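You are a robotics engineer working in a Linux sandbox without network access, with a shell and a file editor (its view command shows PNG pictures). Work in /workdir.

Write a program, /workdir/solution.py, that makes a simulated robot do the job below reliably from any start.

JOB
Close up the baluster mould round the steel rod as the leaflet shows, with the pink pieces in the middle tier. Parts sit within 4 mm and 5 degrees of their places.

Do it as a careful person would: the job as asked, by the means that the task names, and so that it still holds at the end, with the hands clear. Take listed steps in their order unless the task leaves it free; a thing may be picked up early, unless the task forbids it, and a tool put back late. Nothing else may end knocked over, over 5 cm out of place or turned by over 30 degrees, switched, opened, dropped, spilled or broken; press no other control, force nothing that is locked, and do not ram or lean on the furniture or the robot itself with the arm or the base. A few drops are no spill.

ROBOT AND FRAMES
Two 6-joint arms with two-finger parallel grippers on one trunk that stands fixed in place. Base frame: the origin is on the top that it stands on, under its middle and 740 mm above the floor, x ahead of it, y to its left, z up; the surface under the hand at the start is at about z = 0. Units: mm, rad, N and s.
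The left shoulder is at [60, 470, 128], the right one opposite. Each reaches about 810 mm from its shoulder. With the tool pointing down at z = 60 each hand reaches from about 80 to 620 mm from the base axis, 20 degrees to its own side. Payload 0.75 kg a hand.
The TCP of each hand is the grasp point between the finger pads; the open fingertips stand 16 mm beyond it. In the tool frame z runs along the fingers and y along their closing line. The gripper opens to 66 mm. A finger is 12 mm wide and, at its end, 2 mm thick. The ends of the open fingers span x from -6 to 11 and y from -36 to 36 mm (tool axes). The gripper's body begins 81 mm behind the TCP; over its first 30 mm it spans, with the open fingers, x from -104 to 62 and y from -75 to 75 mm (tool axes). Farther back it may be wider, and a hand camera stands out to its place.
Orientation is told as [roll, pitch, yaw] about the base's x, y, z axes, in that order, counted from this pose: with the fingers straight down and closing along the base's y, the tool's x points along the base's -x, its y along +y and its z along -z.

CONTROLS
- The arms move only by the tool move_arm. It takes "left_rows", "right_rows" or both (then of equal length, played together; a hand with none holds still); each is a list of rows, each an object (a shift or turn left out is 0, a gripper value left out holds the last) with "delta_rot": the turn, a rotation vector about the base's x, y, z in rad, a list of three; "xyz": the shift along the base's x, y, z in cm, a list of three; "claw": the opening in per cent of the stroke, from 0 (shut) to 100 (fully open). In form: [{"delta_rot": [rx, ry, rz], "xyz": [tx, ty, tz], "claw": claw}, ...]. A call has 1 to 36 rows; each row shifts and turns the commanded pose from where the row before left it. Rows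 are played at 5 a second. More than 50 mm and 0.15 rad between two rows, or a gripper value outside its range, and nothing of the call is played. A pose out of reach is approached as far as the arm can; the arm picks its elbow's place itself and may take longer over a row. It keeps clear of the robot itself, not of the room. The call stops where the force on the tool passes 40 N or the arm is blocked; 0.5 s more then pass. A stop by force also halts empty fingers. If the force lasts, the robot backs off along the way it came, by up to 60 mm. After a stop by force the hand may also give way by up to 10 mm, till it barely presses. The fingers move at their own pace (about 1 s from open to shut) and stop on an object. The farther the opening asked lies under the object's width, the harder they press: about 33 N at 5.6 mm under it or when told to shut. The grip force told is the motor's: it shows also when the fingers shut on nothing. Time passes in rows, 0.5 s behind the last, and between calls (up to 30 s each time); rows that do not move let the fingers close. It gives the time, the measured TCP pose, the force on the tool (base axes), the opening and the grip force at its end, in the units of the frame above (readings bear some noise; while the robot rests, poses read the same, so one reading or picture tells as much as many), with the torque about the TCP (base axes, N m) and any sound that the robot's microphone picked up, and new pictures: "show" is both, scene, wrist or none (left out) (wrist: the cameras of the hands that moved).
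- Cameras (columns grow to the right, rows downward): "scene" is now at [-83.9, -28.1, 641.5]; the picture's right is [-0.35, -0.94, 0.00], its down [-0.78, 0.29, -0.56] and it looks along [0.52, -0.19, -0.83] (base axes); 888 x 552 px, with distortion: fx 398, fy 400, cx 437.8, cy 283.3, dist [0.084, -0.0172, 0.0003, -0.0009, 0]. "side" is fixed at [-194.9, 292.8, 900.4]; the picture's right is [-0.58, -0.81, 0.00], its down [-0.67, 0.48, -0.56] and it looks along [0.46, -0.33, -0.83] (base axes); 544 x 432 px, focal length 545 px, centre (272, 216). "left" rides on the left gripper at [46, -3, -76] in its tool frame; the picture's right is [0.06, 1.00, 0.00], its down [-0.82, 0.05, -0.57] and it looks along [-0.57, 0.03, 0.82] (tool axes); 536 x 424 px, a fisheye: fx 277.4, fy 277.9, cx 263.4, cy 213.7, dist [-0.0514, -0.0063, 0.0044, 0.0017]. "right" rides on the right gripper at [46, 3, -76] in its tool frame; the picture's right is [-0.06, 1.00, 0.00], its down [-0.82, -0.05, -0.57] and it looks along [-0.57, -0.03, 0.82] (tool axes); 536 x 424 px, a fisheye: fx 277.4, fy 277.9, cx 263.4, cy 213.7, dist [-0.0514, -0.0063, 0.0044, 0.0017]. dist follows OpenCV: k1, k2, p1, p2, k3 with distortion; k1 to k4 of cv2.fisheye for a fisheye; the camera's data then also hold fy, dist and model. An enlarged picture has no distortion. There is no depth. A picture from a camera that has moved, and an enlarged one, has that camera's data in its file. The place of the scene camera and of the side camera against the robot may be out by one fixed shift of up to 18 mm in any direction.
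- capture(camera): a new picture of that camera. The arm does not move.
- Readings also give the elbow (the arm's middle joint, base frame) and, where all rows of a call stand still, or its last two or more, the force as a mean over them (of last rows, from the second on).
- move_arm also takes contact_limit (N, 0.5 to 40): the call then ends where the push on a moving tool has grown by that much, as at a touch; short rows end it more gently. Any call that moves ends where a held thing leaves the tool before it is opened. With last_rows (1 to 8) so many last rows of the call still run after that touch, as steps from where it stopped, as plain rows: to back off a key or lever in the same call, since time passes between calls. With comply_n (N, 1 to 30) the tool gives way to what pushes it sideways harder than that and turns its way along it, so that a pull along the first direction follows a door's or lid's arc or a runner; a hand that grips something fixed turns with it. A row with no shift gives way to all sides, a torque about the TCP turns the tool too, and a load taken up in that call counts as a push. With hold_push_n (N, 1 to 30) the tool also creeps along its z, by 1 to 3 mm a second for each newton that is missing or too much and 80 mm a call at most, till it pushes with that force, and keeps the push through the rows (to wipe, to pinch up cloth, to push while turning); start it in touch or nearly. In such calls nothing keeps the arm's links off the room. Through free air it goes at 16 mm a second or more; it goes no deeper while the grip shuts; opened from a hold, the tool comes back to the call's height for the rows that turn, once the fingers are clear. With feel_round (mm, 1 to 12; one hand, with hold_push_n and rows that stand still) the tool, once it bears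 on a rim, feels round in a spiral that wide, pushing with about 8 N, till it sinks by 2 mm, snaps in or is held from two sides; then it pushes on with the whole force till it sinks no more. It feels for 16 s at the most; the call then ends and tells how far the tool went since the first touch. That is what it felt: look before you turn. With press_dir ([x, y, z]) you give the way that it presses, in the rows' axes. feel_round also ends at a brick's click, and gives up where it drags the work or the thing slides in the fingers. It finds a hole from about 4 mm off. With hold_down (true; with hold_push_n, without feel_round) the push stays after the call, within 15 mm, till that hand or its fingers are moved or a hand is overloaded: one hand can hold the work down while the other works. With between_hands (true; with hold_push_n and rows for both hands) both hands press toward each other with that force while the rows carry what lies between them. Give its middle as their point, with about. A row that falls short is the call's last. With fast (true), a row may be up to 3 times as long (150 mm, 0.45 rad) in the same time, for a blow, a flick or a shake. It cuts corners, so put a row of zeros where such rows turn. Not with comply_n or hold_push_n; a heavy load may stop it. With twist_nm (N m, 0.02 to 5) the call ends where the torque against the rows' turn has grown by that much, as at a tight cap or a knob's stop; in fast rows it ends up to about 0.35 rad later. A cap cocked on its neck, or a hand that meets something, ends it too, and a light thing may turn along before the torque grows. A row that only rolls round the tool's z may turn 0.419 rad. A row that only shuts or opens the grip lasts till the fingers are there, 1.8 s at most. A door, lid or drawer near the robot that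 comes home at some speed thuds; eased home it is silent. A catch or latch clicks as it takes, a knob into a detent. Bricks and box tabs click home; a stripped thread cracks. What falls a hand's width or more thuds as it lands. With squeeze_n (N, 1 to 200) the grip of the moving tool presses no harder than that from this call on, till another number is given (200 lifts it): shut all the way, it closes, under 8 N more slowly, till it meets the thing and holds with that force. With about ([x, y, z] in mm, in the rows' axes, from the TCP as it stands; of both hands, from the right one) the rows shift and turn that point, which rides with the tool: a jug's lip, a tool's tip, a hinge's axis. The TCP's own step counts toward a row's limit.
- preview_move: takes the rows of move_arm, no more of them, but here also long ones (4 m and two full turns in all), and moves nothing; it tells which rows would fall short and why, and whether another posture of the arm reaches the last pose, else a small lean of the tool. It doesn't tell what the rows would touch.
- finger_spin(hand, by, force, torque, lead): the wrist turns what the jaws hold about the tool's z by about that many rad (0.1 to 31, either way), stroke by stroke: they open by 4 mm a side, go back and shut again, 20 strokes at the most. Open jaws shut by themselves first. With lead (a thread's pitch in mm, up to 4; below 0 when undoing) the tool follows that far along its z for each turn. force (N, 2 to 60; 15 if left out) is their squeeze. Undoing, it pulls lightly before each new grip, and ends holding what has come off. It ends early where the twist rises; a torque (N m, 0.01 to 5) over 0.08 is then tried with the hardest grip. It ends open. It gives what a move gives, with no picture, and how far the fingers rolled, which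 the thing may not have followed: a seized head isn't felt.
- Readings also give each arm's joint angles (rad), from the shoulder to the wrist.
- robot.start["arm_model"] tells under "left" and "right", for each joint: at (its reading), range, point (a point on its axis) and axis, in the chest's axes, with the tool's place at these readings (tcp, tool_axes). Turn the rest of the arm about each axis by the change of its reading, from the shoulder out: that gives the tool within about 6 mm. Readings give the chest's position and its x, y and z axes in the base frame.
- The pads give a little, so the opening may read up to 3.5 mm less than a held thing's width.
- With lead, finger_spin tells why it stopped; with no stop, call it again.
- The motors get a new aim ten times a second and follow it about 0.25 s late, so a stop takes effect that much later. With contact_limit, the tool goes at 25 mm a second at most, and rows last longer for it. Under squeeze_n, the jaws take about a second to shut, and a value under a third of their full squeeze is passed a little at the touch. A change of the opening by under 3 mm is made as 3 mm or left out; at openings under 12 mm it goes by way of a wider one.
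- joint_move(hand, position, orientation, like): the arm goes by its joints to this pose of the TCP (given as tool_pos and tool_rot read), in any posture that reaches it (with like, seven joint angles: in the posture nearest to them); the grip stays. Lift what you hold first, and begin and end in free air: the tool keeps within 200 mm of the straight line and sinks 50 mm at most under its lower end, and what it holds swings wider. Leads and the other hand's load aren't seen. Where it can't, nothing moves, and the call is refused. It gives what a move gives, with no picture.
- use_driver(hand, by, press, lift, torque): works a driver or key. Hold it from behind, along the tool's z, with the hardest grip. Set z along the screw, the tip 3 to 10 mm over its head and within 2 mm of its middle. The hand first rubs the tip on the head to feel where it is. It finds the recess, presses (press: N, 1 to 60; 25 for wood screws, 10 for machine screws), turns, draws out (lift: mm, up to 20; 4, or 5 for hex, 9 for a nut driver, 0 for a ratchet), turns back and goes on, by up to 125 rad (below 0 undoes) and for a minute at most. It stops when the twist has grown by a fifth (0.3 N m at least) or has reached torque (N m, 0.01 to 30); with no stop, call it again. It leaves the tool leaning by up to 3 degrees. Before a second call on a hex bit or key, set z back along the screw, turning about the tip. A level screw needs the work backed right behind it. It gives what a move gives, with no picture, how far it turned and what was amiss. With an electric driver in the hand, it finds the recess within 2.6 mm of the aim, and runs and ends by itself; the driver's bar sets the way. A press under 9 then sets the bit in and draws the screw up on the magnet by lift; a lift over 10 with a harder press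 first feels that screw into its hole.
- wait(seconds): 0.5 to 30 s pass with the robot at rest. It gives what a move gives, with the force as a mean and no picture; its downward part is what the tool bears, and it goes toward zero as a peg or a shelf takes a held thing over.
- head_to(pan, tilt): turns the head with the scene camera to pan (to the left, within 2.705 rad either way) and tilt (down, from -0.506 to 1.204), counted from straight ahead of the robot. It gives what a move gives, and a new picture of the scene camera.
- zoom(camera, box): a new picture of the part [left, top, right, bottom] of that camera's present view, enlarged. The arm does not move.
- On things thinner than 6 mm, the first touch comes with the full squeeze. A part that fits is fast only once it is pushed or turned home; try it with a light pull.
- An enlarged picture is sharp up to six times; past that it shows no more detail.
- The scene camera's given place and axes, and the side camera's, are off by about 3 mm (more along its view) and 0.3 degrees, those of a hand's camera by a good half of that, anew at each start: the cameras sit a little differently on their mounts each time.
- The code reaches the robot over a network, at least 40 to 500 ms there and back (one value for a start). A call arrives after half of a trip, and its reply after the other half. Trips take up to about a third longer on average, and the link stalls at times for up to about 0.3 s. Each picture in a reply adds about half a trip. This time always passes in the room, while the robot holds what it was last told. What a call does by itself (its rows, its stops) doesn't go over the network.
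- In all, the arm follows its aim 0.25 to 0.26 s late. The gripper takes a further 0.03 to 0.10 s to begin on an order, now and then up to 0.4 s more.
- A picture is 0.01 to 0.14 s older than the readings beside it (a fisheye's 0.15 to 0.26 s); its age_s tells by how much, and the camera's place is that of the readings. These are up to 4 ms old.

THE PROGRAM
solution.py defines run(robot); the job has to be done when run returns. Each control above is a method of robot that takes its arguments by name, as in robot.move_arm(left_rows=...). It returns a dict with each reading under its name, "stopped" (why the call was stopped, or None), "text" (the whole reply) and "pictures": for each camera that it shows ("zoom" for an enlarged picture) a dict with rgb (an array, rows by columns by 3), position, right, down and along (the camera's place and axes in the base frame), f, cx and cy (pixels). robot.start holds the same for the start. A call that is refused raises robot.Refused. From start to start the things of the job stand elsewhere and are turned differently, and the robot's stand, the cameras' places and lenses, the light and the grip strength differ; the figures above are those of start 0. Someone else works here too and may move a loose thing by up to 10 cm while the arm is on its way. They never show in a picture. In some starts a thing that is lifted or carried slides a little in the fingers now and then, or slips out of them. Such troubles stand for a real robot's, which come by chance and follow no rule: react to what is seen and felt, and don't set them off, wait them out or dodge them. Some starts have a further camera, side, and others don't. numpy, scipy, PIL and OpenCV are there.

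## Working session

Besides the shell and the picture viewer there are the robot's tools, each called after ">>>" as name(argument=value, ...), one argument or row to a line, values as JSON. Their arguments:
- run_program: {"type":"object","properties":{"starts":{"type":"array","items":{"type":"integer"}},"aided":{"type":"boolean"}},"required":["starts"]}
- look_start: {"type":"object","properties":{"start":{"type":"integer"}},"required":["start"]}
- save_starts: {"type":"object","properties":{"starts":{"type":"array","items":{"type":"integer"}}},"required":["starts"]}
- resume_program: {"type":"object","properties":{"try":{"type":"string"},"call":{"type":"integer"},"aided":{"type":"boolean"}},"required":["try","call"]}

Start 0 reads:
time_s: 0.0
left_tool_pos: [325.5, 140.0, 236.2]
left_tool_rot: [0.011, 0.007, 0.0]
left_ft_force: [-0.7, -0.7, -1.0]
left_torque: [-0.05, -0.04, -0.02]
left_opening: 66.0
left_finger_force: 0.1
left_joint angles: [0.894, 0.234, 0.0, 1.237, 0.0, 1.682, 0.892]
left_elbow: [140.1, 370.9, 405.9]
right_tool_pos: [312.5, -166.7, 236.3]
right_tool_rot: [-0.009, 0.007, 0.002]
right_ft_force: [0.5, -1.2, -0.5]
right_torque: [-0.02, 0.02, -0.03]
right_opening: 66.0
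right_finger_force: 0.1
right_joint angles: [0.876, 0.129, 0.0, 1.382, 0.0, 1.642, 0.874]
right_elbow: [121.8, -395.0, 418.1]
chest position: [0.0, 0.1, 128.1]
chest axes: [[1.0, 0.0, 0.0], [0.0, 1.0, 0.0], [0.0, 0.0, 1.0]]
head pan, tilt: [-0.354, 0.977]
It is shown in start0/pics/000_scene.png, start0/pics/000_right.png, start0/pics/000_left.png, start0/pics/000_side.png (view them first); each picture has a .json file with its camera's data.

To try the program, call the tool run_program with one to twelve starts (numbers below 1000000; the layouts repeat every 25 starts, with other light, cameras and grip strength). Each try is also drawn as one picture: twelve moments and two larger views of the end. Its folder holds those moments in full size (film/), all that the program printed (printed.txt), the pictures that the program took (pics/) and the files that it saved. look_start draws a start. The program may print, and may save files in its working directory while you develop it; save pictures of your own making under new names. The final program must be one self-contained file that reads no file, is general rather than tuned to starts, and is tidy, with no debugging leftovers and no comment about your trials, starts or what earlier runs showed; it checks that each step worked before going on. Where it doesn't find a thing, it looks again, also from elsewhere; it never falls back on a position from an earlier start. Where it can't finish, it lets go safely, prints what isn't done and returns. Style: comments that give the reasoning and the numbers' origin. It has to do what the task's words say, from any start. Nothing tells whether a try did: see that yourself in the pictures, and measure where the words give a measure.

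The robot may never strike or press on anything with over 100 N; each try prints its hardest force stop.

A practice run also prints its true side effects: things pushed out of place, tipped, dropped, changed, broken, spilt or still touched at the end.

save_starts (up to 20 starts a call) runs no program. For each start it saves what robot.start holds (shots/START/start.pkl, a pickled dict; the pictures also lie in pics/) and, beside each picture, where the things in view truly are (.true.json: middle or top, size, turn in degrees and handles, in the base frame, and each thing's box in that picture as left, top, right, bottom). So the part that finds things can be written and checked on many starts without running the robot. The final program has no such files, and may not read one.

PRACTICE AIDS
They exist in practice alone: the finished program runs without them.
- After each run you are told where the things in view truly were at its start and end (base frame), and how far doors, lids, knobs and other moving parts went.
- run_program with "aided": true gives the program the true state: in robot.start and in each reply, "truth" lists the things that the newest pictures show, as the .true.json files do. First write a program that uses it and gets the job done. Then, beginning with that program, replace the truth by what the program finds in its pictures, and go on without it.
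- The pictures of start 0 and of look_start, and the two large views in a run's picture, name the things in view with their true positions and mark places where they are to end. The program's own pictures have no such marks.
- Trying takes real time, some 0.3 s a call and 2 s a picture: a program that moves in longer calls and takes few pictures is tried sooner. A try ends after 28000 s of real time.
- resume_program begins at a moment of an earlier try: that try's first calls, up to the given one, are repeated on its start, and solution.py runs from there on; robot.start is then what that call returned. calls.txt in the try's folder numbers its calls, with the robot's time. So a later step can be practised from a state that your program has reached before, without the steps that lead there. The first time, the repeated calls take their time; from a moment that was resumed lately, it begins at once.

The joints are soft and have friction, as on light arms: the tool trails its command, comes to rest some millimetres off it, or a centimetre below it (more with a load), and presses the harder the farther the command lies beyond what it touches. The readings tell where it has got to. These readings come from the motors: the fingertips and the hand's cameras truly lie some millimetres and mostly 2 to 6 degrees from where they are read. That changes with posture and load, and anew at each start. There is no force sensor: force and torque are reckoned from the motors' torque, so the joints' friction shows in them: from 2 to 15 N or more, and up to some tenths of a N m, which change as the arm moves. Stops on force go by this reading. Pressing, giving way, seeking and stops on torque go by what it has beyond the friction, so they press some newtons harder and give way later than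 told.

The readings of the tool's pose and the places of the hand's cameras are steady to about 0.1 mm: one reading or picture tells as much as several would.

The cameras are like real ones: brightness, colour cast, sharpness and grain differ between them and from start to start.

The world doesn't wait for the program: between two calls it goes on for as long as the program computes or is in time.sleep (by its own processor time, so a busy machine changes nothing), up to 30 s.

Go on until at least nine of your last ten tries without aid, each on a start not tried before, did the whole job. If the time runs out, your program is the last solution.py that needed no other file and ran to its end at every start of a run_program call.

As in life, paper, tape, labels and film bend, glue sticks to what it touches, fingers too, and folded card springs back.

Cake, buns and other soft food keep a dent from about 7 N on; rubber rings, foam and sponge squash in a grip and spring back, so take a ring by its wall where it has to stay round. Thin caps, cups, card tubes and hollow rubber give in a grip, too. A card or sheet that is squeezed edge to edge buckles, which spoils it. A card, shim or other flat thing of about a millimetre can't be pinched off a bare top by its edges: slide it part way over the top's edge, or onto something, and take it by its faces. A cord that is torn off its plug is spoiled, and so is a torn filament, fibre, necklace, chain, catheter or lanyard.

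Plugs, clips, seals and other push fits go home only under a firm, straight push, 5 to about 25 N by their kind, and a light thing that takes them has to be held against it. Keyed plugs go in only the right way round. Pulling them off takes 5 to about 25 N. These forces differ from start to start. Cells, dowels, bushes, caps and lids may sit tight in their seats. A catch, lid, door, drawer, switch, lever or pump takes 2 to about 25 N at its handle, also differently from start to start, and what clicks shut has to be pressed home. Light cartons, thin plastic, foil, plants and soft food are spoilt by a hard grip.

```bash
cd /workdir; ls -laR . | head -50; cat start0/pics/*.json; nproc; python3 -c "import cv2, scipy, numpy; print(cv2.__version__, scipy.__version__, numpy.__version__)"
```

```text
.:
total 16
drwxr-xr-x  4 agent agent 4096 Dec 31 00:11 .
drwxr-xr-x 22 root  root  4096 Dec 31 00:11 ..
drwxr-xr-x  2 agent agent 4096 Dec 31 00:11 pics
drwxr-xr-x  3 agent agent 4096 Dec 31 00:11 start0

./pics:
total 8
drwxr-xr-x 2 agent agent 4096 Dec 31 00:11 .
drwxr-xr-x 4 agent agent 4096 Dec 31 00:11 ..

./start0:
total 12
drwxr-xr-x 3 agent agent 4096 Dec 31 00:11 .
drwxr-xr-x 4 agent agent 4096 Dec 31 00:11 ..
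drwxr-xr-x 2 agent agent 4096 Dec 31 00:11 pics

./start0/pics:
total 1720
drwxr-xr-x 2 agent agent   4096 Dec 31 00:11 .
drwxr-xr-x 3 agent agent   4096 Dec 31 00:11 ..
-rw-r--r-- 1 agent agent    271 Jan  1  1970 000_left.json
-rw-r--r-- 1 agent agent 304732 Jan  1  1970 000_left.png
-rw-r--r-- 1 agent agent    272 Jan  1  1970 000_right.json
-rw-r--r-- 1 agent agent 336125 Jan  1  1970 000_right.png
-rw-r--r-- 1 agent agent    274 Jan  1  1970 000_scene.json
-rw-r--r-- 1 agent agent 669158 Jan  1  1970 000_scene.png
-rw-r--r-- 1 agent agent    197 Jan  1  1970 000_side.json
-rw-r--r-- 1 agent agent 414057 Jan  1  1970 000_side.png
{"position": [278.6, 136.9, 311.7], "right": [-0.0606, 0.9982, 0.0094], "down": [0.8208, 0.0445, 0.5694], "along": [0.5679, 0.0422, -0.822], "f": 277.4, "cx": 263.4, "cy": 213.7, "fy": 277.9, "dist": [-0.0514, -0.0063, 0.0044, 0.0017], "model": "fisheye", "age_s": 0.212}{"position": [268.2, -163.4, 312.8], "right": [0.0571, 0.9983, -0.01], "down": [0.8209, -0.0413, 0.5695], "along": [0.5681, -0.0407, -0.822], "f": 277.4, "cx": 263.4, "cy": 213.7, "fy": 277.9, "dist": [-0.0514, -0.0063, 0.0044, 0.0017], "model": "fisheye", "age_s": 0.215}{"position": [-83.9, -28.1, 641.5], "right": [-0.3471, -0.9378, 0.0], "down": [-0.7772, 0.2876, -0.5597], "along": [0.5249, -0.1942, -0.8287], "f": 398.0, "cx": 437.8, "cy": 283.3, "fy": 400.0, "dist": [0.084, -0.0172, 0.0003, -0.0009, 0], "model": "radial", "age_s": 0.101}{"position": [-194.9, 292.8, 900.4], "right": [-0.5798, -0.8148, 0.0], "down": [-0.6729, 0.4788, -0.5639], "along": [0.4594, -0.3269, -0.8259], "f": 544.8, "cx": 272.0, "cy": 216.0, "age_s": 0.071}2
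4.12.0 1.16.1 2.3.5
```

View /workdir/start0/pics/000_scene.png

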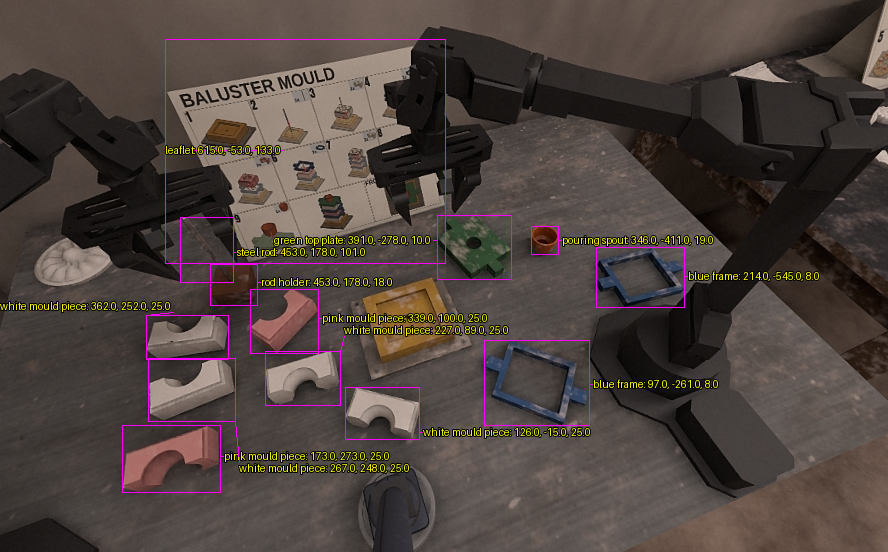

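View /workdir/start0/pics/000_right.png

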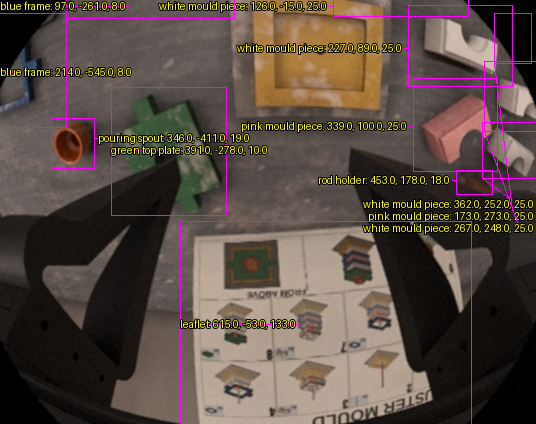

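View /workdir/start0/pics/000_left.png

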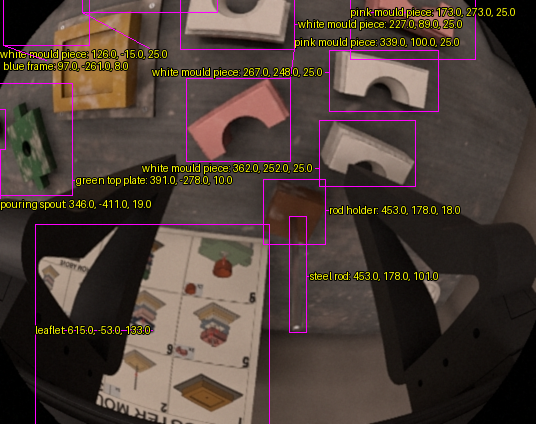

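View /workdir/start0/pics/000_side.png

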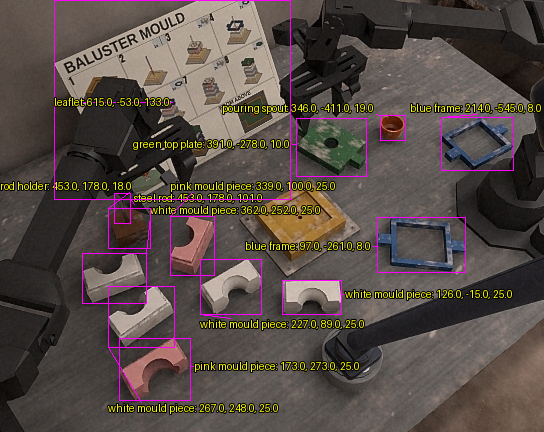

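>>> save_starts(
  starts=[0,1,2,3,4,5,6,7,8,9,10,11,12],
)

```text
shots/0: start.pkl, pics/000_scene.true.json, pics/000_right.true.json, pics/000_left.true.json, pics/000_side.true.json
shots/1: start.pkl, pics/000_scene.true.json, pics/000_right.true.json, pics/000_left.true.json, pics/000_side.true.json
shots/2: start.pkl, pics/000_scene.true.json, pics/000_right.true.json, pics/000_left.true.json, pics/000_side.true.json
shots/3: start.pkl, pics/000_scene.true.json, pics/000_right.true.json, pics/000_left.true.json, pics/000_side.true.json
shots/4: start.pkl, pics/000_scene.true.json, pics/000_right.true.json, pics/000_left.true.json, pics/000_side.true.json
shots/5: start.pkl, pics/000_scene.true.json, pics/000_right.true.json, pics/000_left.true.json, pics/000_side.true.json
shots/6: start.pkl, pics/000_scene.true.json, pics/000_right.true.json, pics/000_left.true.json, pics/000_side.true.json
shots/7: start.pkl, pics/000_scene.true.json, pics/000_right.true.json, pics/000_left.true.json, pics/000_side.true.json
shots/8: start.pkl, pics/000_scene.true.json, pics/000_right.true.json, pics/000_left.true.json, pics/000_side.true.json
shots/9: start.pkl, pics/000_scene.true.json, pics/000_right.true.json, pics/000_left.true.json, pics/000_side.true.json
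shots/10: start.pkl, pics/000_scene.true.json, pics/000_right.true.json, pics/000_left.true.json, pics/000_side.true.json
shots/11: start.pkl, pics/000_scene.true.json, pics/000_right.true.json, pics/000_left.true.json, pics/000_side.true.json
shots/12: start.pkl, pics/000_scene.true.json, pics/000_right.true.json, pics/000_left.true.json, pics/000_side.true.json
```

```bash
cd /workdir; ls -R shots | head -40; cat shots/0/pics/*scene*true.json
```

```text
shots:
0
1
10
11
12
2
3
4
5
6
7
8
9

shots/0:
pics
start.pkl

shots/0/pics:
000_left.json
000_left.png
000_left.true.json
000_right.json
000_right.png
000_right.true.json
000_scene.json
000_scene.png
000_scene.true.json
000_side.json
000_side.png
000_side.true.json

shots/1:
pics
start.pkl

shots/1/pics:
000_left.json
000_left.png
{"time_s": 0.0, "things": [{"name": "steel rod", "centre": [453.0, 178.0, 101.0], "size": [8.0, 8.0, 190.0], "yaw": -101.0, "tilt": 0, "foot_top_z": [6.0, 196.0], "box": [180, 217, 233, 282]}, {"name": "white mould piece", "centre": [126.0, -15.0, 25.0], "size": [100.0, 44.0, 50.0], "yaw": -124.0, "tilt": 0, "foot_top_z": [0.0, 50.0], "box": [345, 387, 419, 439]}, {"name": "white mould piece", "centre": [362.0, 252.0, 25.0], "size": [100.0, 44.0, 50.0], "yaw": 79.0, "tilt": 0, "foot_top_z": [0.0, 50.0], "box": [146, 315, 228, 359]}, {"name": "blue frame", "centre": [97.0, -261.0, 8.0], "size": [164.0, 102.0, 15.0], "yaw": -132.0, "tilt": 0, "foot_top_z": [0.0, 15.0], "box": [484, 340, 589, 425]}, {"name": "pink mould piece", "centre": [173.0, 273.0, 25.0], "size": [100.0, 44.0, 50.0], "yaw": -91.0, "tilt": 0, "foot_top_z": [0.0, 50.0], "box": [122, 425, 220, 492]}, {"name": "pink mould piece", "centre": [339.0, 100.0, 25.0], "size": [100.0, 44.0, 50.0], "yaw": 127.0, "tilt": 0, "foot_top_z":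 [0.0, 50.0], "box": [250, 289, 318, 353]}, {"name": "blue frame", "centre": [214.0, -545.0, 8.0], "size": [164.0, 102.0, 15.0], "yaw": -95.0, "tilt": 0, "foot_top_z": [0.0, 15.0], "box": [596, 247, 684, 307]}, {"name": "white mould piece", "centre": [227.0, 89.0, 25.0], "size": [100.0, 44.0, 50.0], "yaw": -92.0, "tilt": 0, "foot_top_z": [0.0, 50.0], "box": [265, 351, 340, 405]}, {"name": "white mould piece", "centre": [267.0, 248.0, 25.0], "size": [100.0, 44.0, 50.0], "yaw": 95.0, "tilt": 0, "foot_top_z": [0.0, 50.0], "box": [148, 358, 235, 421]}, {"name": "green top plate", "centre": [391.0, -278.0, 10.0], "size": [164.0, 102.0, 20.0], "yaw": 15.0, "tilt": 0, "foot_top_z": [0.0, 20.0], "box": [437, 215, 511, 279]}, {"name": "pouring spout", "centre": [346.0, -411.0, 19.0], "size": [52.0, 52.0, 38.0], "yaw": 145.0, "tilt": 0, "foot_top_z": [0.0, 38.0], "box": [531, 226, 558, 254]}, {"name": "rod holder", "centre": [453.0, 178.0, 18.0], "size": [60.0, 60.0, 36.0], "yaw": -101.0, "tilt": 0, "foot_top_z": [0.0, 36.0], "box": [210, 264, 257, 305]}, {"name": "leaflet", "centre": [615.0, -53.0, 133.0], "size": [420.0, 193.0, 265.0], "yaw": -88.0, "tilt": 0, "foot_top_z": [0.0, 265.0], "box": [165, 39, 445, 263]}]}
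```

```bash
cd /workdir; python3 -c "
import pickle
s=pickle.load(open('shots/0/start.pkl','rb'))
for k,v in s.items():
    if k=='pictures':
        for c,p in v.items(): print(c,{kk:(vv if kk!='rgb' else vv.shape) for kk,vv in p.items()})
    else: print(k,repr(v))
"
for i in 0 1 2 3 4 5 6 7 8 9 10 11 12; do python3 -c "
import json,glob
T={}
for f in glob.glob('shots/$i/pics/*true.json'):
    for t in json.load(open(f))['things']: T[(t['name'],tuple(t['centre']))]=t
print('start $i')
for k in sorted(T): print('  ',k,T[k]['size'],T[k]['yaw'], {a:b for a,b in T[k].items() if a not in ('name','centre','size','yaw','box','tilt','foot_top_z')})
"; done
```

```text
stopped None
text 'time_s: 0.0\nleft_tool_pos: [325.5, 140.0, 236.2]\nleft_tool_rot: [0.011, 0.007, 0.0]\nleft_ft_force: [-0.7, -0.7, -1.0]\nleft_torque: [-0.05, -0.04, -0.02]\nleft_opening: 66.0\nleft_finger_force: 0.1\nleft_joint angles: [0.894, 0.234, 0.0, 1.237, 0.0, 1.682, 0.892]\nleft_elbow: [140.1, 370.9, 405.9]\nright_tool_pos: [312.5, -166.7, 236.3]\nright_tool_rot: [-0.009, 0.007, 0.002]\nright_ft_force: [0.5, -1.2, -0.5]\nright_torque: [-0.02, 0.02, -0.03]\nright_opening: 66.0\nright_finger_force: 0.1\nright_joint angles: [0.876, 0.129, 0.0, 1.382, 0.0, 1.642, 0.874]\nright_elbow: [121.8, -395.0, 418.1]\nchest position: [0.0, 0.1, 128.1]\nchest axes: [[1.0, 0.0, 0.0], [0.0, 1.0, 0.0], [0.0, 0.0, 1.0]]\nhead pan, tilt: [-0.354, 0.977]'
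time_s 0.0
left_tool_pos [325.5, 140.0, 236.2]
left_tool_rot [0.011, 0.007, 0.0]
left_ft_force [-0.7, -0.7, -1.0]
left_torque [-0.05, -0.04, -0.02]
left_opening 66.0
left_finger_force 0.1
left_joint angles [0.894, 0.234, 0.0, 1.237, 0.0, 1.682, 0.892]
left_elbow [140.1, 370.9, 405.9]
right_tool_pos [312.5, -166.7, 236.3]
right_tool_rot [-0.009, 0.007, 0.002]
right_ft_force [0.5, -1.2, -0.5]
right_torque [-0.02, 0.02, -0.03]
right_opening 66.0
right_finger_force 0.1
right_joint angles [0.876, 0.129, 0.0, 1.382, 0.0, 1.642, 0.874]
right_elbow [121.8, -395.0, 418.1]
chest position [0.0, 0.1, 128.1]
chest axes [[1.0, 0.0, 0.0], [0.0, 1.0, 0.0], [0.0, 0.0, 1.0]]
head pan, tilt [-0.354, 0.977]
scene {'position': array([-83.9, -28.1, 641.5]), 'right': array([-0.3471, -0.9378,  0.    ]), 'down': array([-0.7772,  0.2876, -0.5597]), 'along': array([ 0.5249, -0.1942, -0.8287]), 'f': 398.0, 'cx': 437.8, 'cy': 283.3, 'fy': 400.0, 'dist': array([ 0.084 , -0.0172,  0.0003, -0.0009,  0.    ]), 'model': 'radial', 'age_s': 0.101, 'rgb': (552, 888, 3)}
right {'position': array([ 268.2, -163.4,  312.8]), 'right': array([ 0.0571,  0.9983, -0.01  ]), 'down': array([ 0.8209, -0.0413,  0.5695]), 'along': array([ 0.5681, -0.0407, -0.822 ]), 'f': 277.4, 'cx': 263.4, 'cy': 213.7, 'fy': 277.9, 'dist': array([-0.0514, -0.0063,  0.0044,  0.0017]), 'model': 'fisheye', 'age_s': 0.215, 'rgb': (424, 536, 3)}
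left {'position': array([278.6, 136.9, 311.7]), 'right': array([-0.0606,  0.9982,  0.0094]), 'down': array([0.8208, 0.0445, 0.5694]), 'along': array([ 0.5679,  0.0422, -0.822 ]), 'f': 277.4, 'cx': 263.4, 'cy': 213.7, 'fy': 277.9, 'dist': array([-0.0514, -0.0063,  0.0044,  0.0017]), 'model': 'fisheye', 'age_s': 0.212, 'rgb': (424, 536, 3)}
side {'position': array([-194.9,  292.8,  900.4]), 'right': array([-0.5798, -0.8148,  0.    ]), 'down': array([-0.6729,  0.4788, -0.5639]), 'along': array([ 0.4594, -0.3269, -0.8259]), 'f': 544.8, 'cx': 272.0, 'cy': 216.0, 'age_s': 0.071, 'rgb': (432, 544, 3)}
arm_model {'left': {'at': [0.89343, 0.23387, 0.0, 1.23726, 0.0, 1.68302, 0.89256], 'range': [[-3.05433, 3.05433], [-1.81514, 1.22173], [0.0, 0.0], [0.03491, 3.10669], [-3.05433, 3.05433], [-1.8326, 2.19911], [-3.05433, 3.05433]], 'point': [[60.0, 470.0, -48.0], [60.0, 470.0, 0.0], [60.0, 470.0, 0.0], [139.9, 370.7, 278.1], [264.6, 215.6, 298.0], [327.0, 138.1, 307.9], [326.2, 139.1, 203.2]], 'axis': [[0.0, 0.0, -1.0], [0.7792, 0.6268, 0.0], [0.0, 0.0, 0.0], [0.7792, 0.6268, 0.0], [-0.6237, 0.7753, -0.0995], [0.7792, 0.6268, -0.0001], [0.0079, -0.0098, 0.9999]], 'slides': [False, False, False, False, False, False, False], 'tcp': [325.5, 140.0, 108.2], 'tool_axes': [[-1.0, 0.0, 0.0071], [0.0001, 1.0, 0.0098], [-0.0071, 0.0098, -0.9999]]}, 'right': {'at': [0.87633, 0.12846, 0.0, 1.38213, 0.00052, 1.64305, 0.87354], 'range': [[-3.05433, 3.05433], [-1.81514, 1.22173], [0.0, 0.0], [0.03491, 3.10669], [-3.05433, 3.05433], [-1.8326, 2.19911], [-3.05433, 3.05433]], 'point': [[60.0, -470.0, -48.0], [60.0, -470.0, 0.0], [60.0, -470.0, 0.0], [122.4, -395.1, 289.9], [250.1, -241.7, 302.0], [314.0, -165.0, 308.0], [313.2, -165.9, 203.3]], 'axis': [[0.0, 0.0, 1.0], [-0.7684, 0.64, 0.0], [0.0, 0.0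, 0.0], [-0.7684, 0.64, 0.0], [0.6388, 0.767, 0.0602], [-0.7684, 0.6399, 0.0006], [-0.008, -0.0088, -0.9999]], 'slides': [False, False, False, False, False, False, False], 'tcp': [312.5, -166.8, 108.3], 'tool_axes': [[-1.0, -0.002, 0.0073], [-0.002, 1.0, -0.0088], [-0.0072, -0.0088, -0.9999]]}}
start 0
   ('blue frame', (97.0, -261.0, 8.0)) [164.0, 102.0, 15.0] -132.0 {}
   ('blue frame', (214.0, -545.0, 8.0)) [164.0, 102.0, 15.0] -95.0 {}
   ('green top plate', (391.0, -278.0, 10.0)) [164.0, 102.0, 20.0] 15.0 {}
   ('leaflet', (615.0, -53.0, 133.0)) [420.0, 193.0, 265.0] -88.0 {}
   ('pink mould piece', (173.0, 273.0, 25.0)) [100.0, 44.0, 50.0] -91.0 {}
   ('pink mould piece', (339.0, 100.0, 25.0)) [100.0, 44.0, 50.0] 127.0 {}
   ('pouring spout', (346.0, -411.0, 19.0)) [52.0, 52.0, 38.0] 145.0 {}
   ('rod holder', (453.0, 178.0, 18.0)) [60.0, 60.0, 36.0] -101.0 {}
   ('steel rod', (453.0, 178.0, 101.0)) [8.0, 8.0, 190.0] -101.0 {}
   ('white mould piece', (126.0, -15.0, 25.0)) [100.0, 44.0, 50.0] -124.0 {}
   ('white mould piece', (227.0, 89.0, 25.0)) [100.0, 44.0, 50.0] -92.0 {}
   ('white mould piece', (267.0, 248.0, 25.0)) [100.0, 44.0, 50.0] 95.0 {}
   ('white mould piece', (362.0, 252.0, 25.0)) [100.0, 44.0, 50.0] 79.0 {}
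start 1
   ('blue frame', (96.0, -181.0, 8.0)) [164.0, 102.0, 15.0] 99.0 {}
   ('blue frame', (320.0, -508.0, 8.0)) [164.0, 102.0, 15.0] 53.0 {}
   ('green top plate', (469.0, -285.0, 10.0)) [164.0, 102.0, 20.0] -94.0 {}
   ('leaflet', (647.0, -154.0, 133.0)) [420.0, 193.0, 265.0] -88.0 {}
   ('pink mould piece', (255.0, 258.0, 25.0)) [100.0, 44.0, 50.0] -73.0 {}
   ('pink mould piece', (372.0, 75.0, 25.0)) [100.0, 44.0, 50.0] 127.0 {}
   ('pouring spout', (554.0, -529.0, 19.0)) [52.0, 52.0, 38.0] -34.0 {}
   ('rod holder', (531.0, 145.0, 18.0)) [60.0, 60.0, 36.0] -71.0 {}
   ('steel rod', (531.0, 145.0, 101.0)) [8.0, 8.0, 190.0] -71.0 {}
   ('white mould piece', (168.0, 84.0, 25.0)) [100.0, 44.0, 50.0] -98.0 {}
   ('white mould piece', (245.0, 80.0, 25.0)) [100.0, 44.0, 50.0] -87.0 {}
   ('white mould piece', (341.0, 251.0, 25.0)) [100.0, 44.0, 50.0] 94.0 {}
   ('white mould piece', (422.0, 208.0, 25.0)) [100.0, 44.0, 50.0] 91.0 {}
start 2
   ('blue frame', (123.0, -159.0, 8.0)) [164.0, 102.0, 15.0] -65.0 {}
   ('blue frame', (313.0, -425.0, 8.0)) [164.0, 102.0, 15.0] -143.0 {}
   ('green top plate', (477.0, -232.0, 10.0)) [164.0, 102.0, 20.0] -97.0 {}
   ('leaflet', (660.0, -123.0, 133.0)) [420.0, 193.0, 265.0] -88.0 {}
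   ('pink mould piece', (175.0, 170.0, 25.0)) [100.0, 44.0, 50.0] -121.0 {}
   ('pink mould piece', (511.0, -27.0, 25.0)) [100.0, 44.0, 50.0] 83.0 {}
   ('pouring spout', (602.0, -394.0, 19.0)) [52.0, 52.0, 38.0] -37.0 {}
   ('rod holder', (497.0, 216.0, 18.0)) [60.0, 60.0, 36.0] -53.0 {}
   ('steel rod', (497.0, 216.0, 101.0)) [8.0, 8.0, 190.0] -53.0 {}
   ('white mould piece', (135.0, 11.0, 25.0)) [100.0, 44.0, 50.0] -101.0 {}
   ('white mould piece', (272.0, 84.0, 25.0)) [100.0, 44.0, 50.0] -82.0 {}
   ('white mould piece', (303.0, 260.0, 25.0)) [100.0, 44.0, 50.0] 95.0 {}
   ('white mould piece', (393.0, 199.0, 25.0)) [100.0, 44.0, 50.0] 95.0 {}
start 3
   ('blue frame', (128.0, -229.0, 8.0)) [164.0, 102.0, 15.0] -121.0 {}
   ('blue frame', (371.0, -465.0, 8.0)) [164.0, 102.0, 15.0] -66.0 {}
   ('green top plate', (459.0, -196.0, 10.0)) [164.0, 102.0, 20.0] -103.0 {}
   ('leaflet', (664.0, -128.0, 133.0)) [420.0, 193.0, 265.0] -87.0 {}
   ('pink mould piece', (113.0, 227.0, 25.0)) [100.0, 44.0, 50.0] -108.0 {}
   ('pink mould piece', (352.0, 63.0, 25.0)) [100.0, 44.0, 50.0] 78.0 {}
   ('pouring spout', (612.0, -468.0, 19.0)) [52.0, 52.0, 38.0] -38.0 {}
   ('rod holder', (508.0, 132.0, 18.0)) [60.0, 60.0, 36.0] -99.0 {}
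   ('steel rod', (508.0, 132.0, 101.0)) [8.0, 8.0, 190.0] -99.0 {}
   ('white mould piece', (107.0, -35.0, 25.0)) [100.0, 44.0, 50.0] -117.0 {}
   ('white mould piece', (190.0, 89.0, 25.0)) [100.0, 44.0, 50.0] -105.0 {}
   ('white mould piece', (309.0, 245.0, 25.0)) [100.0, 44.0, 50.0] 83.0 {}
   ('white mould piece', (404.0, 202.0, 25.0)) [100.0, 44.0, 50.0] 60.0 {}
start 4
   ('blue frame', (249.0, -396.0, 8.0)) [164.0, 102.0, 15.0] -161.0 {}
   ('blue frame', (275.0, -183.0, 8.0)) [164.0, 102.0, 15.0] -15.0 {}
   ('drying plaster roundel', (680.0, 550.0, 13.0)) [130.0, 130.0, 26.0] -90.0 {}
   ('green top plate', (466.0, -203.0, 10.0)) [164.0, 102.0, 20.0] -93.0 {}
   ('leaflet', (646.0, 63.0, 133.0)) [420.0, 193.0, 265.0] -93.0 {}
   ('pink mould piece', (234.0, 323.0, 25.0)) [100.0, 44.0, 50.0] -101.0 {}
   ('pink mould piece', (467.0, 159.0, 25.0)) [100.0, 44.0, 50.0] 101.0 {}
   ('pouring spout', (473.0, -2.0, 19.0)) [52.0, 52.0, 38.0] -168.0 {}
   ('rod holder', (482.0, 307.0, 18.0)) [60.0, 60.0, 36.0] -88.0 {}
   ('steel rod', (482.0, 307.0, 101.0)) [8.0, 8.0, 190.0] -88.0 {}
   ('white mould piece', (157.0, 144.0, 25.0)) [100.0, 44.0, 50.0] -93.0 {}
   ('white mould piece', (289.0, 187.0, 25.0)) [100.0, 44.0, 50.0] -78.0 {}
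   ('white mould piece', (322.0, 360.0, 25.0)) [100.0, 44.0, 50.0] 79.0 {}
   ('white mould piece', (413.0, 364.0, 25.0)) [100.0, 44.0, 50.0] 89.0 {}
start 5
   ('blue frame', (260.0, -379.0, 8.0)) [164.0, 102.0, 15.0] -90.0 {}
   ('blue frame', (488.0, -39.0, 8.0)) [164.0, 102.0, 15.0] 89.0 {}
   ('green top plate', (447.0, -276.0, 10.0)) [164.0, 102.0, 20.0] -31.0 {}
   ('leaflet', (662.0, 49.0, 133.0)) [420.0, 193.0, 265.0] -89.0 {}
   ('pink mould piece', (173.0, 301.0, 25.0)) [100.0, 44.0, 50.0] -101.0 {}
   ('pink mould piece', (449.0, 145.0, 25.0)) [100.0, 44.0, 50.0] 89.0 {}
   ('pouring spout', (428.0, -415.0, 19.0)) [52.0, 52.0, 38.0] -145.0 {}
   ('rod holder', (501.0, 258.0, 18.0)) [60.0, 60.0, 36.0] -68.0 {}
   ('steel rod', (501.0, 258.0, 101.0)) [8.0, 8.0, 190.0] -68.0 {}
   ('white mould piece', (166.0, 153.0, 25.0)) [100.0, 44.0, 50.0] -102.0 {}
   ('white mould piece', (316.0, 376.0, 25.0)) [100.0, 44.0, 50.0] 100.0 {}
   ('white mould piece', (322.0, 202.0, 25.0)) [100.0, 44.0, 50.0] -88.0 {}
   ('white mould piece', (398.0, 342.0, 25.0)) [100.0, 44.0, 50.0] 78.0 {}
start 6
   ('blue frame', (97.0, -212.0, 8.0)) [164.0, 102.0, 15.0] -66.0 {}
   ('blue frame', (246.0, -441.0, 8.0)) [164.0, 102.0, 15.0] -175.0 {}
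   ('green top plate', (436.0, -271.0, 10.0)) [164.0, 102.0, 20.0] -175.0 {}
   ('leaflet', (663.0, -11.0, 133.0)) [420.0, 193.0, 265.0] -90.0 {}
   ('pink mould piece', (116.0, 159.0, 25.0)) [100.0, 44.0, 50.0] -107.0 {}
   ('pink mould piece', (509.0, 15.0, 25.0)) [100.0, 44.0, 50.0] 99.0 {}
   ('pouring spout', (362.0, -555.0, 19.0)) [52.0, 52.0, 38.0] 155.0 {}
   ('rod holder', (504.0, 141.0, 18.0)) [60.0, 60.0, 36.0] -100.0 {}
   ('steel rod', (504.0, 141.0, 101.0)) [8.0, 8.0, 190.0] -100.0 {}
   ('white mould piece', (186.0, -25.0, 25.0)) [100.0, 44.0, 50.0] -86.0 {}
   ('white mould piece', (259.0, 103.0, 25.0)) [100.0, 44.0, 50.0] -117.0 {}
   ('white mould piece', (316.0, 254.0, 25.0)) [100.0, 44.0, 50.0] 87.0 {}
   ('white mould piece', (398.0, 254.0, 25.0)) [100.0, 44.0, 50.0] 113.0 {}
start 7
   ('blue frame', (93.0, -231.0, 8.0)) [164.0, 102.0, 15.0] -70.0 {}
   ('blue frame', (257.0, -457.0, 8.0)) [164.0, 102.0, 15.0] 121.0 {}
   ('green top plate', (550.0, -457.0, 10.0)) [164.0, 102.0, 20.0] 179.0 {}
   ('leaflet', (623.0, -91.0, 133.0)) [420.0, 193.0, 265.0] -95.0 {}
   ('pink mould piece', (113.0, 232.0, 25.0)) [100.0, 44.0, 50.0] -77.0 {}
   ('pink mould piece', (391.0, 74.0, 25.0)) [100.0, 44.0, 50.0] 97.0 {}
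   ('pouring spout', (397.0, -595.0, 19.0)) [52.0, 52.0, 38.0] 123.0 {}
   ('rod holder', (515.0, 188.0, 18.0)) [60.0, 60.0, 36.0] -113.0 {}
   ('steel rod', (515.0, 188.0, 101.0)) [8.0, 8.0, 190.0] -113.0 {}
   ('white mould piece', (186.0, 6.0, 25.0)) [100.0, 44.0, 50.0] -97.0 {}
   ('white mould piece', (307.0, 94.0, 25.0)) [100.0, 44.0, 50.0] -66.0 {}
   ('white mould piece', (310.0, 242.0, 25.0)) [100.0, 44.0, 50.0] 91.0 {}
   ('white mould piece', (419.0, 203.0, 25.0)) [100.0, 44.0, 50.0] 95.0 {}
start 8
   ('blue frame', (134.0, -58.0, 8.0)) [164.0, 102.0, 15.0] -85.0 {}
   ('blue frame', (196.0, -329.0, 8.0)) [164.0, 102.0, 15.0] 49.0 {}
   ('green top plate', (492.0, -169.0, 10.0)) [164.0, 102.0, 20.0] -101.0 {}
   ('leaflet', (656.0, 157.0, 133.0)) [420.0, 193.0, 265.0] -91.0 {}
   ('pink mould piece', (230.0, 382.0, 25.0)) [100.0, 44.0, 50.0] -93.0 {}
   ('pink mould piece', (442.0, 122.0, 25.0)) [100.0, 44.0, 50.0] 111.0 {}
   ('pouring spout', (454.0, -388.0, 19.0)) [52.0, 52.0, 38.0] -28.0 {}
   ('rod holder', (471.0, 232.0, 18.0)) [60.0, 60.0, 36.0] -84.0 {}
   ('steel rod', (471.0, 232.0, 101.0)) [8.0, 8.0, 190.0] -84.0 {}
   ('white mould piece', (204.0, 191.0, 25.0)) [100.0, 44.0, 50.0] -113.0 {}
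   ('white mould piece', (306.0, 241.0, 25.0)) [100.0, 44.0, 50.0] -82.0 {}
   ('white mould piece', (315.0, 426.0, 25.0)) [100.0, 44.0, 50.0] 79.0 {}
   ('white mould piece', (408.0, 412.0, 25.0)) [100.0, 44.0, 50.0] 84.0 {}
start 9
   ('blue frame', (129.0, -151.0, 8.0)) [164.0, 102.0, 15.0] 18.0 {}
   ('blue frame', (264.0, -339.0, 8.0)) [164.0, 102.0, 15.0] -156.0 {}
   ('green top plate', (458.0, -303.0, 10.0)) [164.0, 102.0, 20.0] -90.0 {}
   ('leaflet', (658.0, -173.0, 133.0)) [420.0, 193.0, 265.0] -92.0 {}
   ('pink mould piece', (109.0, 208.0, 25.0)) [100.0, 44.0, 50.0] -82.0 {}
   ('pink mould piece', (454.0, -3.0, 25.0)) [100.0, 44.0, 50.0] 118.0 {}
   ('pouring spout', (526.0, -563.0, 19.0)) [52.0, 52.0, 38.0] 113.0 {}
   ('rod holder', (548.0, 171.0, 18.0)) [60.0, 60.0, 36.0] -77.0 {}
   ('steel rod', (548.0, 171.0, 101.0)) [8.0, 8.0, 190.0] -77.0 {}
   ('white mould piece', (140.0, 17.0, 25.0)) [100.0, 44.0, 50.0] -122.0 {}
   ('white mould piece', (255.0, 111.0, 25.0)) [100.0, 44.0, 50.0] -89.0 {}
   ('white mould piece', (302.0, 237.0, 25.0)) [100.0, 44.0, 50.0] 100.0 {}
   ('white mould piece', (427.0, 197.0, 25.0)) [100.0, 44.0, 50.0] 89.0 {}
start 10
   ('blue frame', (86.0, -218.0, 8.0)) [164.0, 102.0, 15.0] 79.0 {}
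   ('blue frame', (546.0, -417.0, 8.0)) [164.0, 102.0, 15.0] -66.0 {}
   ('green top plate', (384.0, -251.0, 10.0)) [164.0, 102.0, 20.0] -85.0 {}
   ('leaflet', (600.0, -54.0, 133.0)) [420.0, 193.0, 265.0] -88.0 {}
   ('pink mould piece', (150.0, 246.0, 25.0)) [100.0, 44.0, 50.0] -106.0 {}
   ('pink mould piece', (421.0, 67.0, 25.0)) [100.0, 44.0, 50.0] 71.0 {}
   ('pouring spout', (347.0, -506.0, 19.0)) [52.0, 52.0, 38.0] -47.0 {}
   ('rod holder', (439.0, 188.0, 18.0)) [60.0, 60.0, 36.0] -91.0 {}
   ('steel rod', (439.0, 188.0, 101.0)) [8.0, 8.0, 190.0] -91.0 {}
   ('white mould piece', (133.0, 75.0, 25.0)) [100.0, 44.0, 50.0] -88.0 {}
   ('white mould piece', (239.0, 145.0, 25.0)) [100.0, 44.0, 50.0] -99.0 {}
   ('white mould piece', (260.0, 313.0, 25.0)) [100.0, 44.0, 50.0] 87.0 {}
   ('white mould piece', (359.0, 273.0, 25.0)) [100.0, 44.0, 50.0] 98.0 {}
start 11
   ('blue frame', (158.0, -98.0, 8.0)) [164.0, 102.0, 15.0] -88.0 {}
   ('blue frame', (233.0, -320.0, 8.0)) [164.0, 102.0, 15.0] 35.0 {}
   ('green top plate', (437.0, -191.0, 10.0)) [164.0, 102.0, 20.0] 107.0 {}
   ('leaflet', (657.0, 39.0, 133.0)) [420.0, 193.0, 265.0] -91.0 {}
   ('pink mould piece', (148.0, 242.0, 25.0)) [100.0, 44.0, 50.0] -55.0 {}
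   ('pink mould piece', (457.0, 196.0, 25.0)) [100.0, 44.0, 50.0] 117.0 {}
   ('pouring spout', (589.0, -347.0, 19.0)) [52.0, 52.0, 38.0] -180.0 {}
   ('rod holder', (541.0, 308.0, 18.0)) [60.0, 60.0, 36.0] -71.0 {}
   ('steel rod', (541.0, 308.0, 101.0)) [8.0, 8.0, 190.0] -71.0 {}
   ('white mould piece', (178.0, 94.0, 25.0)) [100.0, 44.0, 50.0] -113.0 {}
   ('white mould piece', (307.0, 203.0, 25.0)) [100.0, 44.0, 50.0] -76.0 {}
   ('white mould piece', (313.0, 343.0, 25.0)) [100.0, 44.0, 50.0] 95.0 {}
   ('white mould piece', (408.0, 321.0, 25.0)) [100.0, 44.0, 50.0] 102.0 {}
start 12
   ('blue frame', (125.0, -277.0, 8.0)) [164.0, 102.0, 15.0] 35.0 {}
   ('blue frame', (237.0, -109.0, 8.0)) [164.0, 102.0, 15.0] 177.0 {}
   ('green top plate', (423.0, -130.0, 10.0)) [164.0, 102.0, 20.0] 94.0 {}
   ('leaflet', (627.0, 14.0, 133.0)) [420.0, 193.0, 265.0] -86.0 {}
   ('pink mould piece', (162.0, 327.0, 25.0)) [100.0, 44.0, 50.0] -59.0 {}
   ('pink mould piece', (415.0, 271.0, 25.0)) [100.0, 44.0, 50.0] 77.0 {}
   ('pouring spout', (550.0, -304.0, 19.0)) [52.0, 52.0, 38.0] -155.0 {}
   ('rod holder', (519.0, 301.0, 18.0)) [60.0, 60.0, 36.0] -57.0 {}
   ('steel rod', (519.0, 301.0, 101.0)) [8.0, 8.0, 190.0] -57.0 {}
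   ('white mould piece', (183.0, 202.0, 25.0)) [100.0, 44.0, 50.0] -80.0 {}
   ('white mould piece', (305.0, 399.0, 25.0)) [100.0, 44.0, 50.0] 90.0 {}
   ('white mould piece', (312.0, 234.0, 25.0)) [100.0, 44.0, 50.0] -106.0 {}
   ('white mould piece', (388.0, 396.0, 25.0)) [100.0, 44.0, 50.0] 86.0 {}
```

```bash
cd /workdir; mkdir -p v; python3 -c "
from PIL import Image
for n,ids in (('a',[1,2,3,4]),('b',[5,6,7,8]),('c',[9,10,11,12])):
    im=Image.new('RGB',(888*2,552*2))
    for k,i in enumerate(ids):
        im.paste(Image.open(f'shots/{i}/pics/000_scene.png'),(888*(k%2),552*(k//2)))
    im.save(f'v/{n}.png')
"
```

```text
(no output)
```

View /workdir/v/a.png

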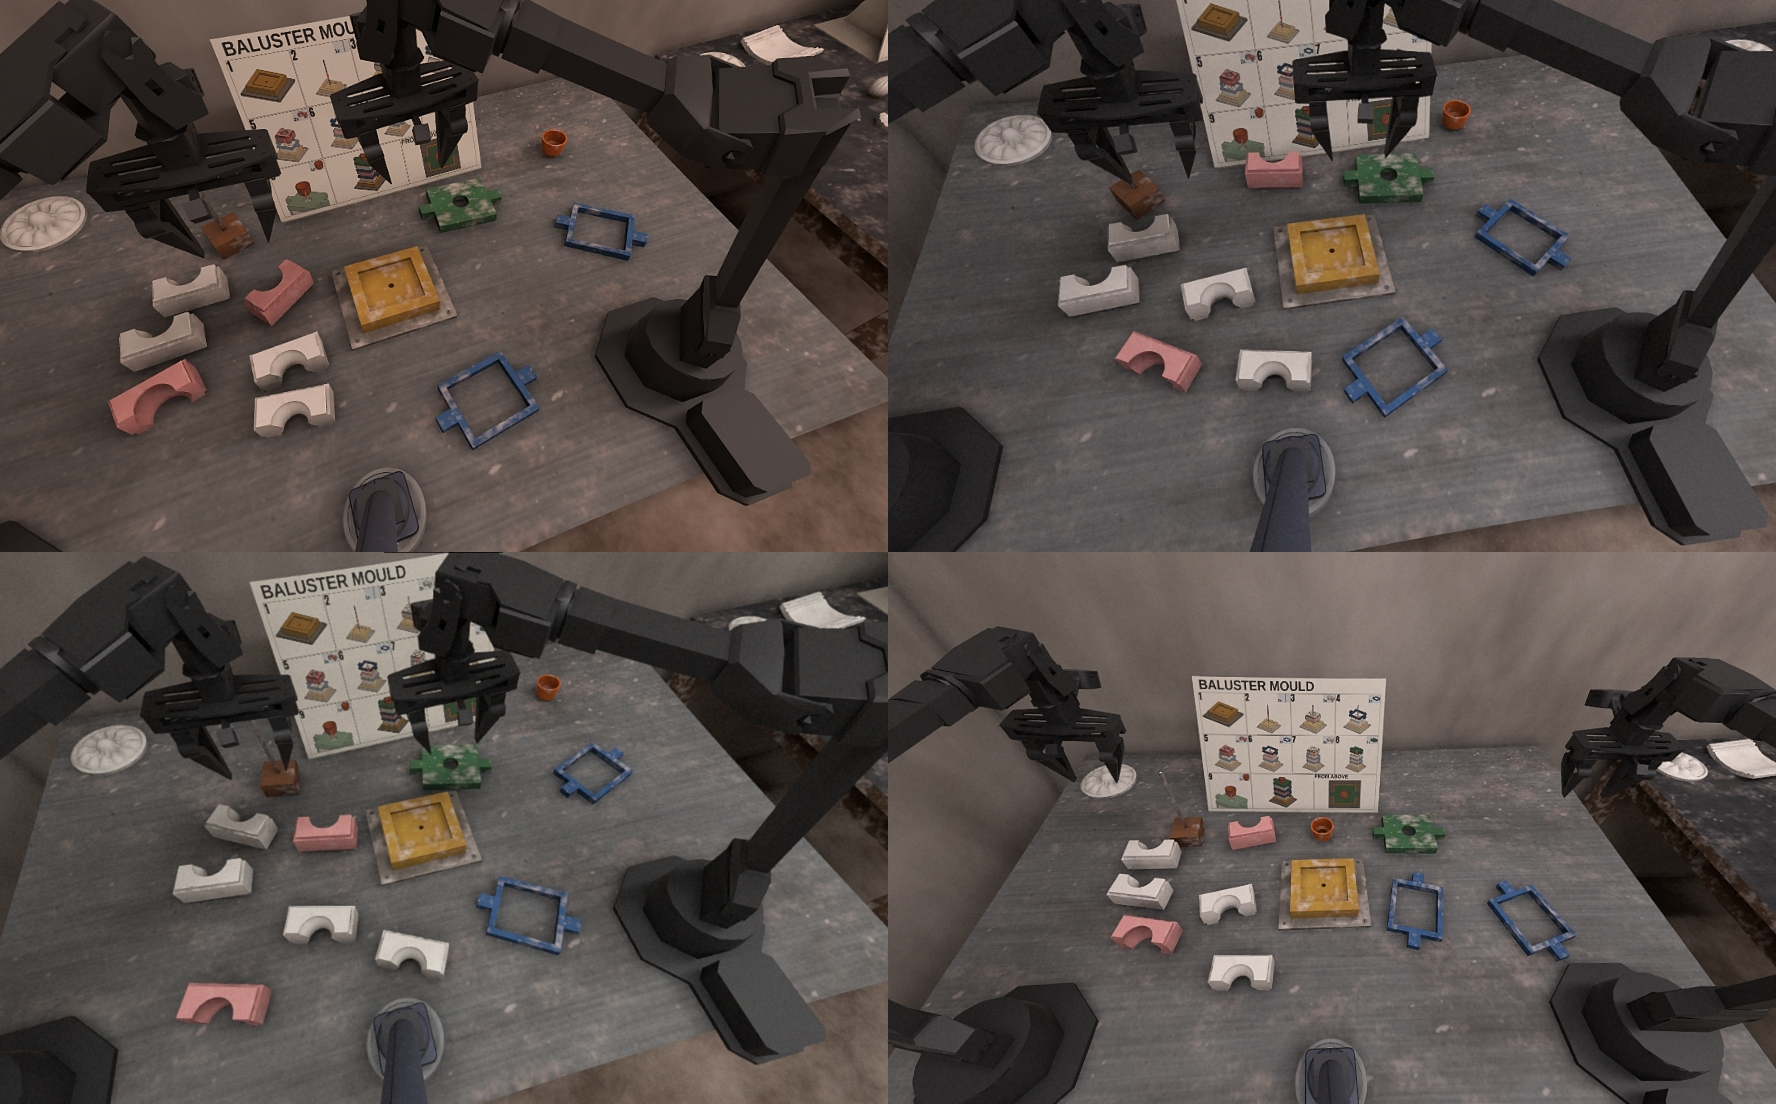

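View /workdir/v/b.png

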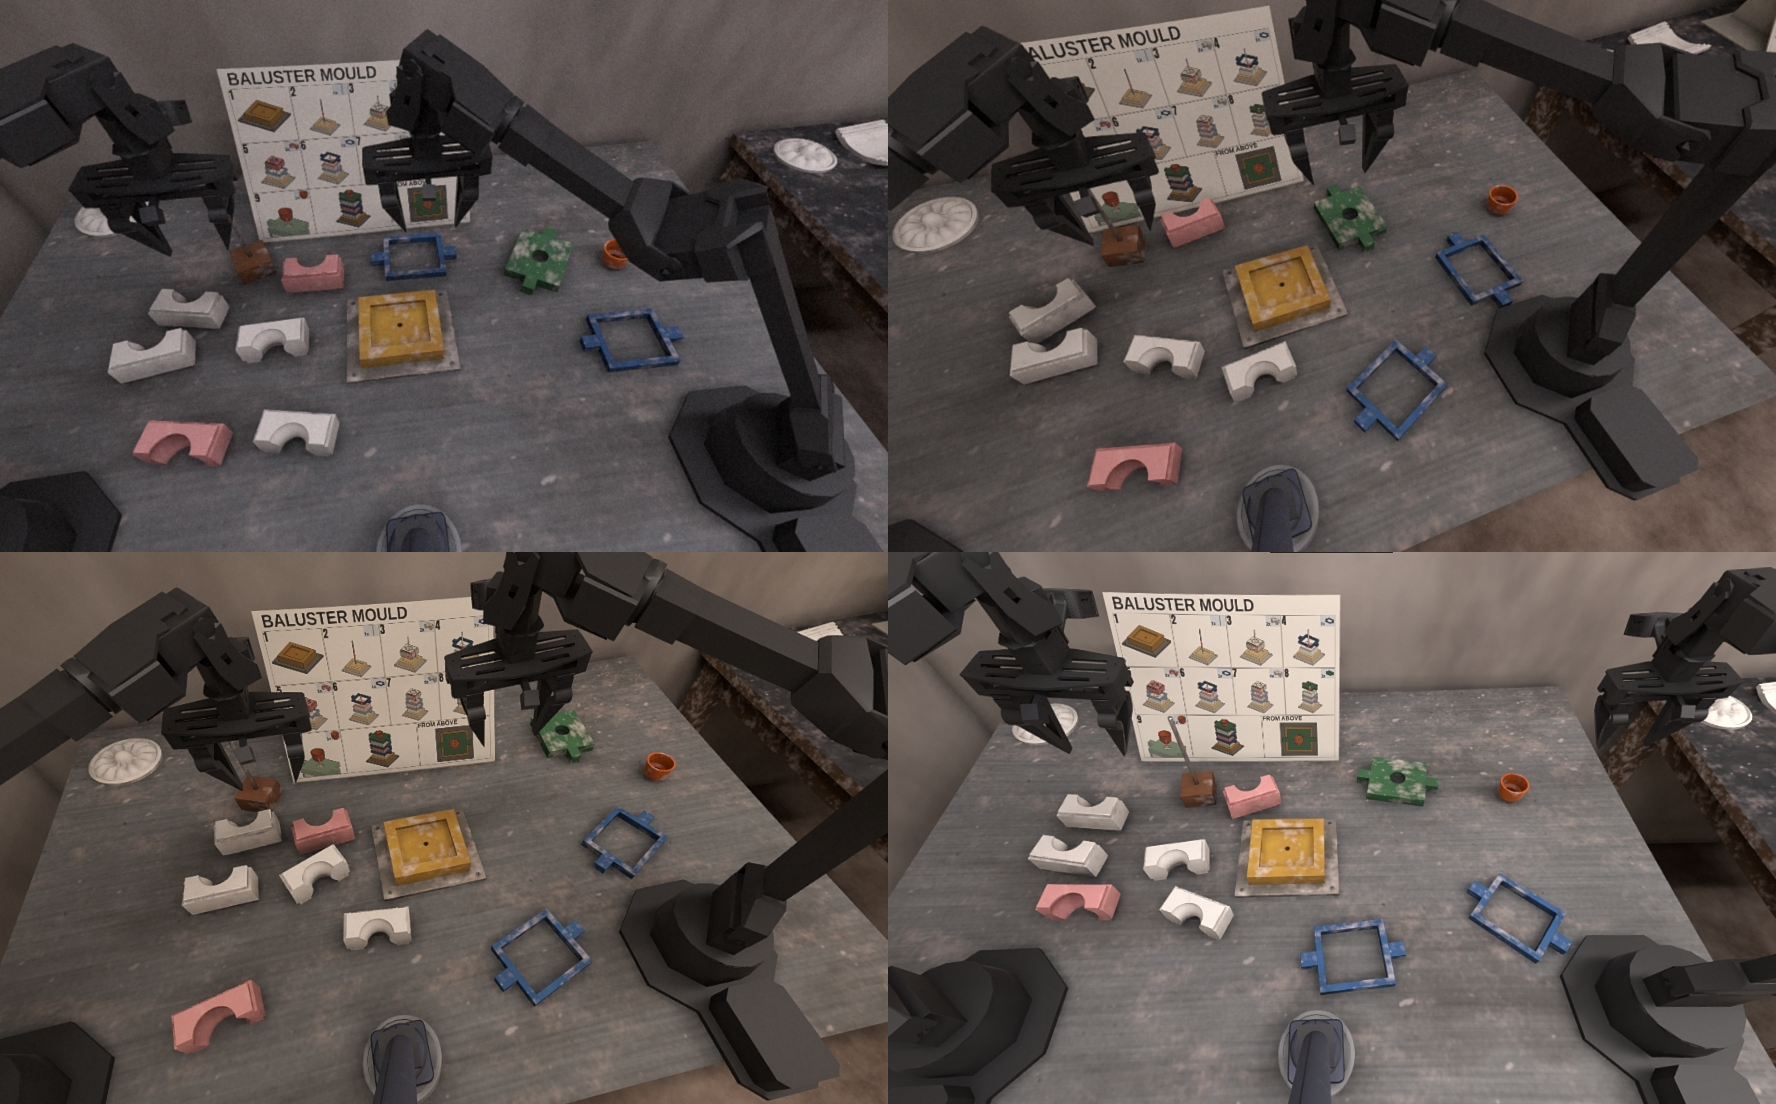

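```bash
cd /workdir; cat > solution.py <<'E'
import numpy as np
from PIL import Image
def run(robot):
    s=robot.start
    print(s['text'])
    print(s.get('truth'))
    def z(name,cam,box):
        r=robot.zoom(camera=cam,box=box)
        p=r['pictures']['zoom']
        print(name,{k:(v if k!='rgb' else v.shape) for k,v in p.items()})
        Image.fromarray(p['rgb']).save(name+'.png')
    z('leaf','scene',[295,115,505,265])
    for i in range(3):
        for j in range(2):
            z(f'leaf{i}{j}','scene',[300+j*95,135+i*40,405+j*95,190+i*40])
    z('base','scene',[380,290,490,390])
    z('pcs','scene',[210,270,390,410])
    z('fr','scene',[480,300,700,420])
    z('top','scene',[400,240,570,320])
    z('rod','scene',[240,200,400,310])
E
```

```text
(no output)
```

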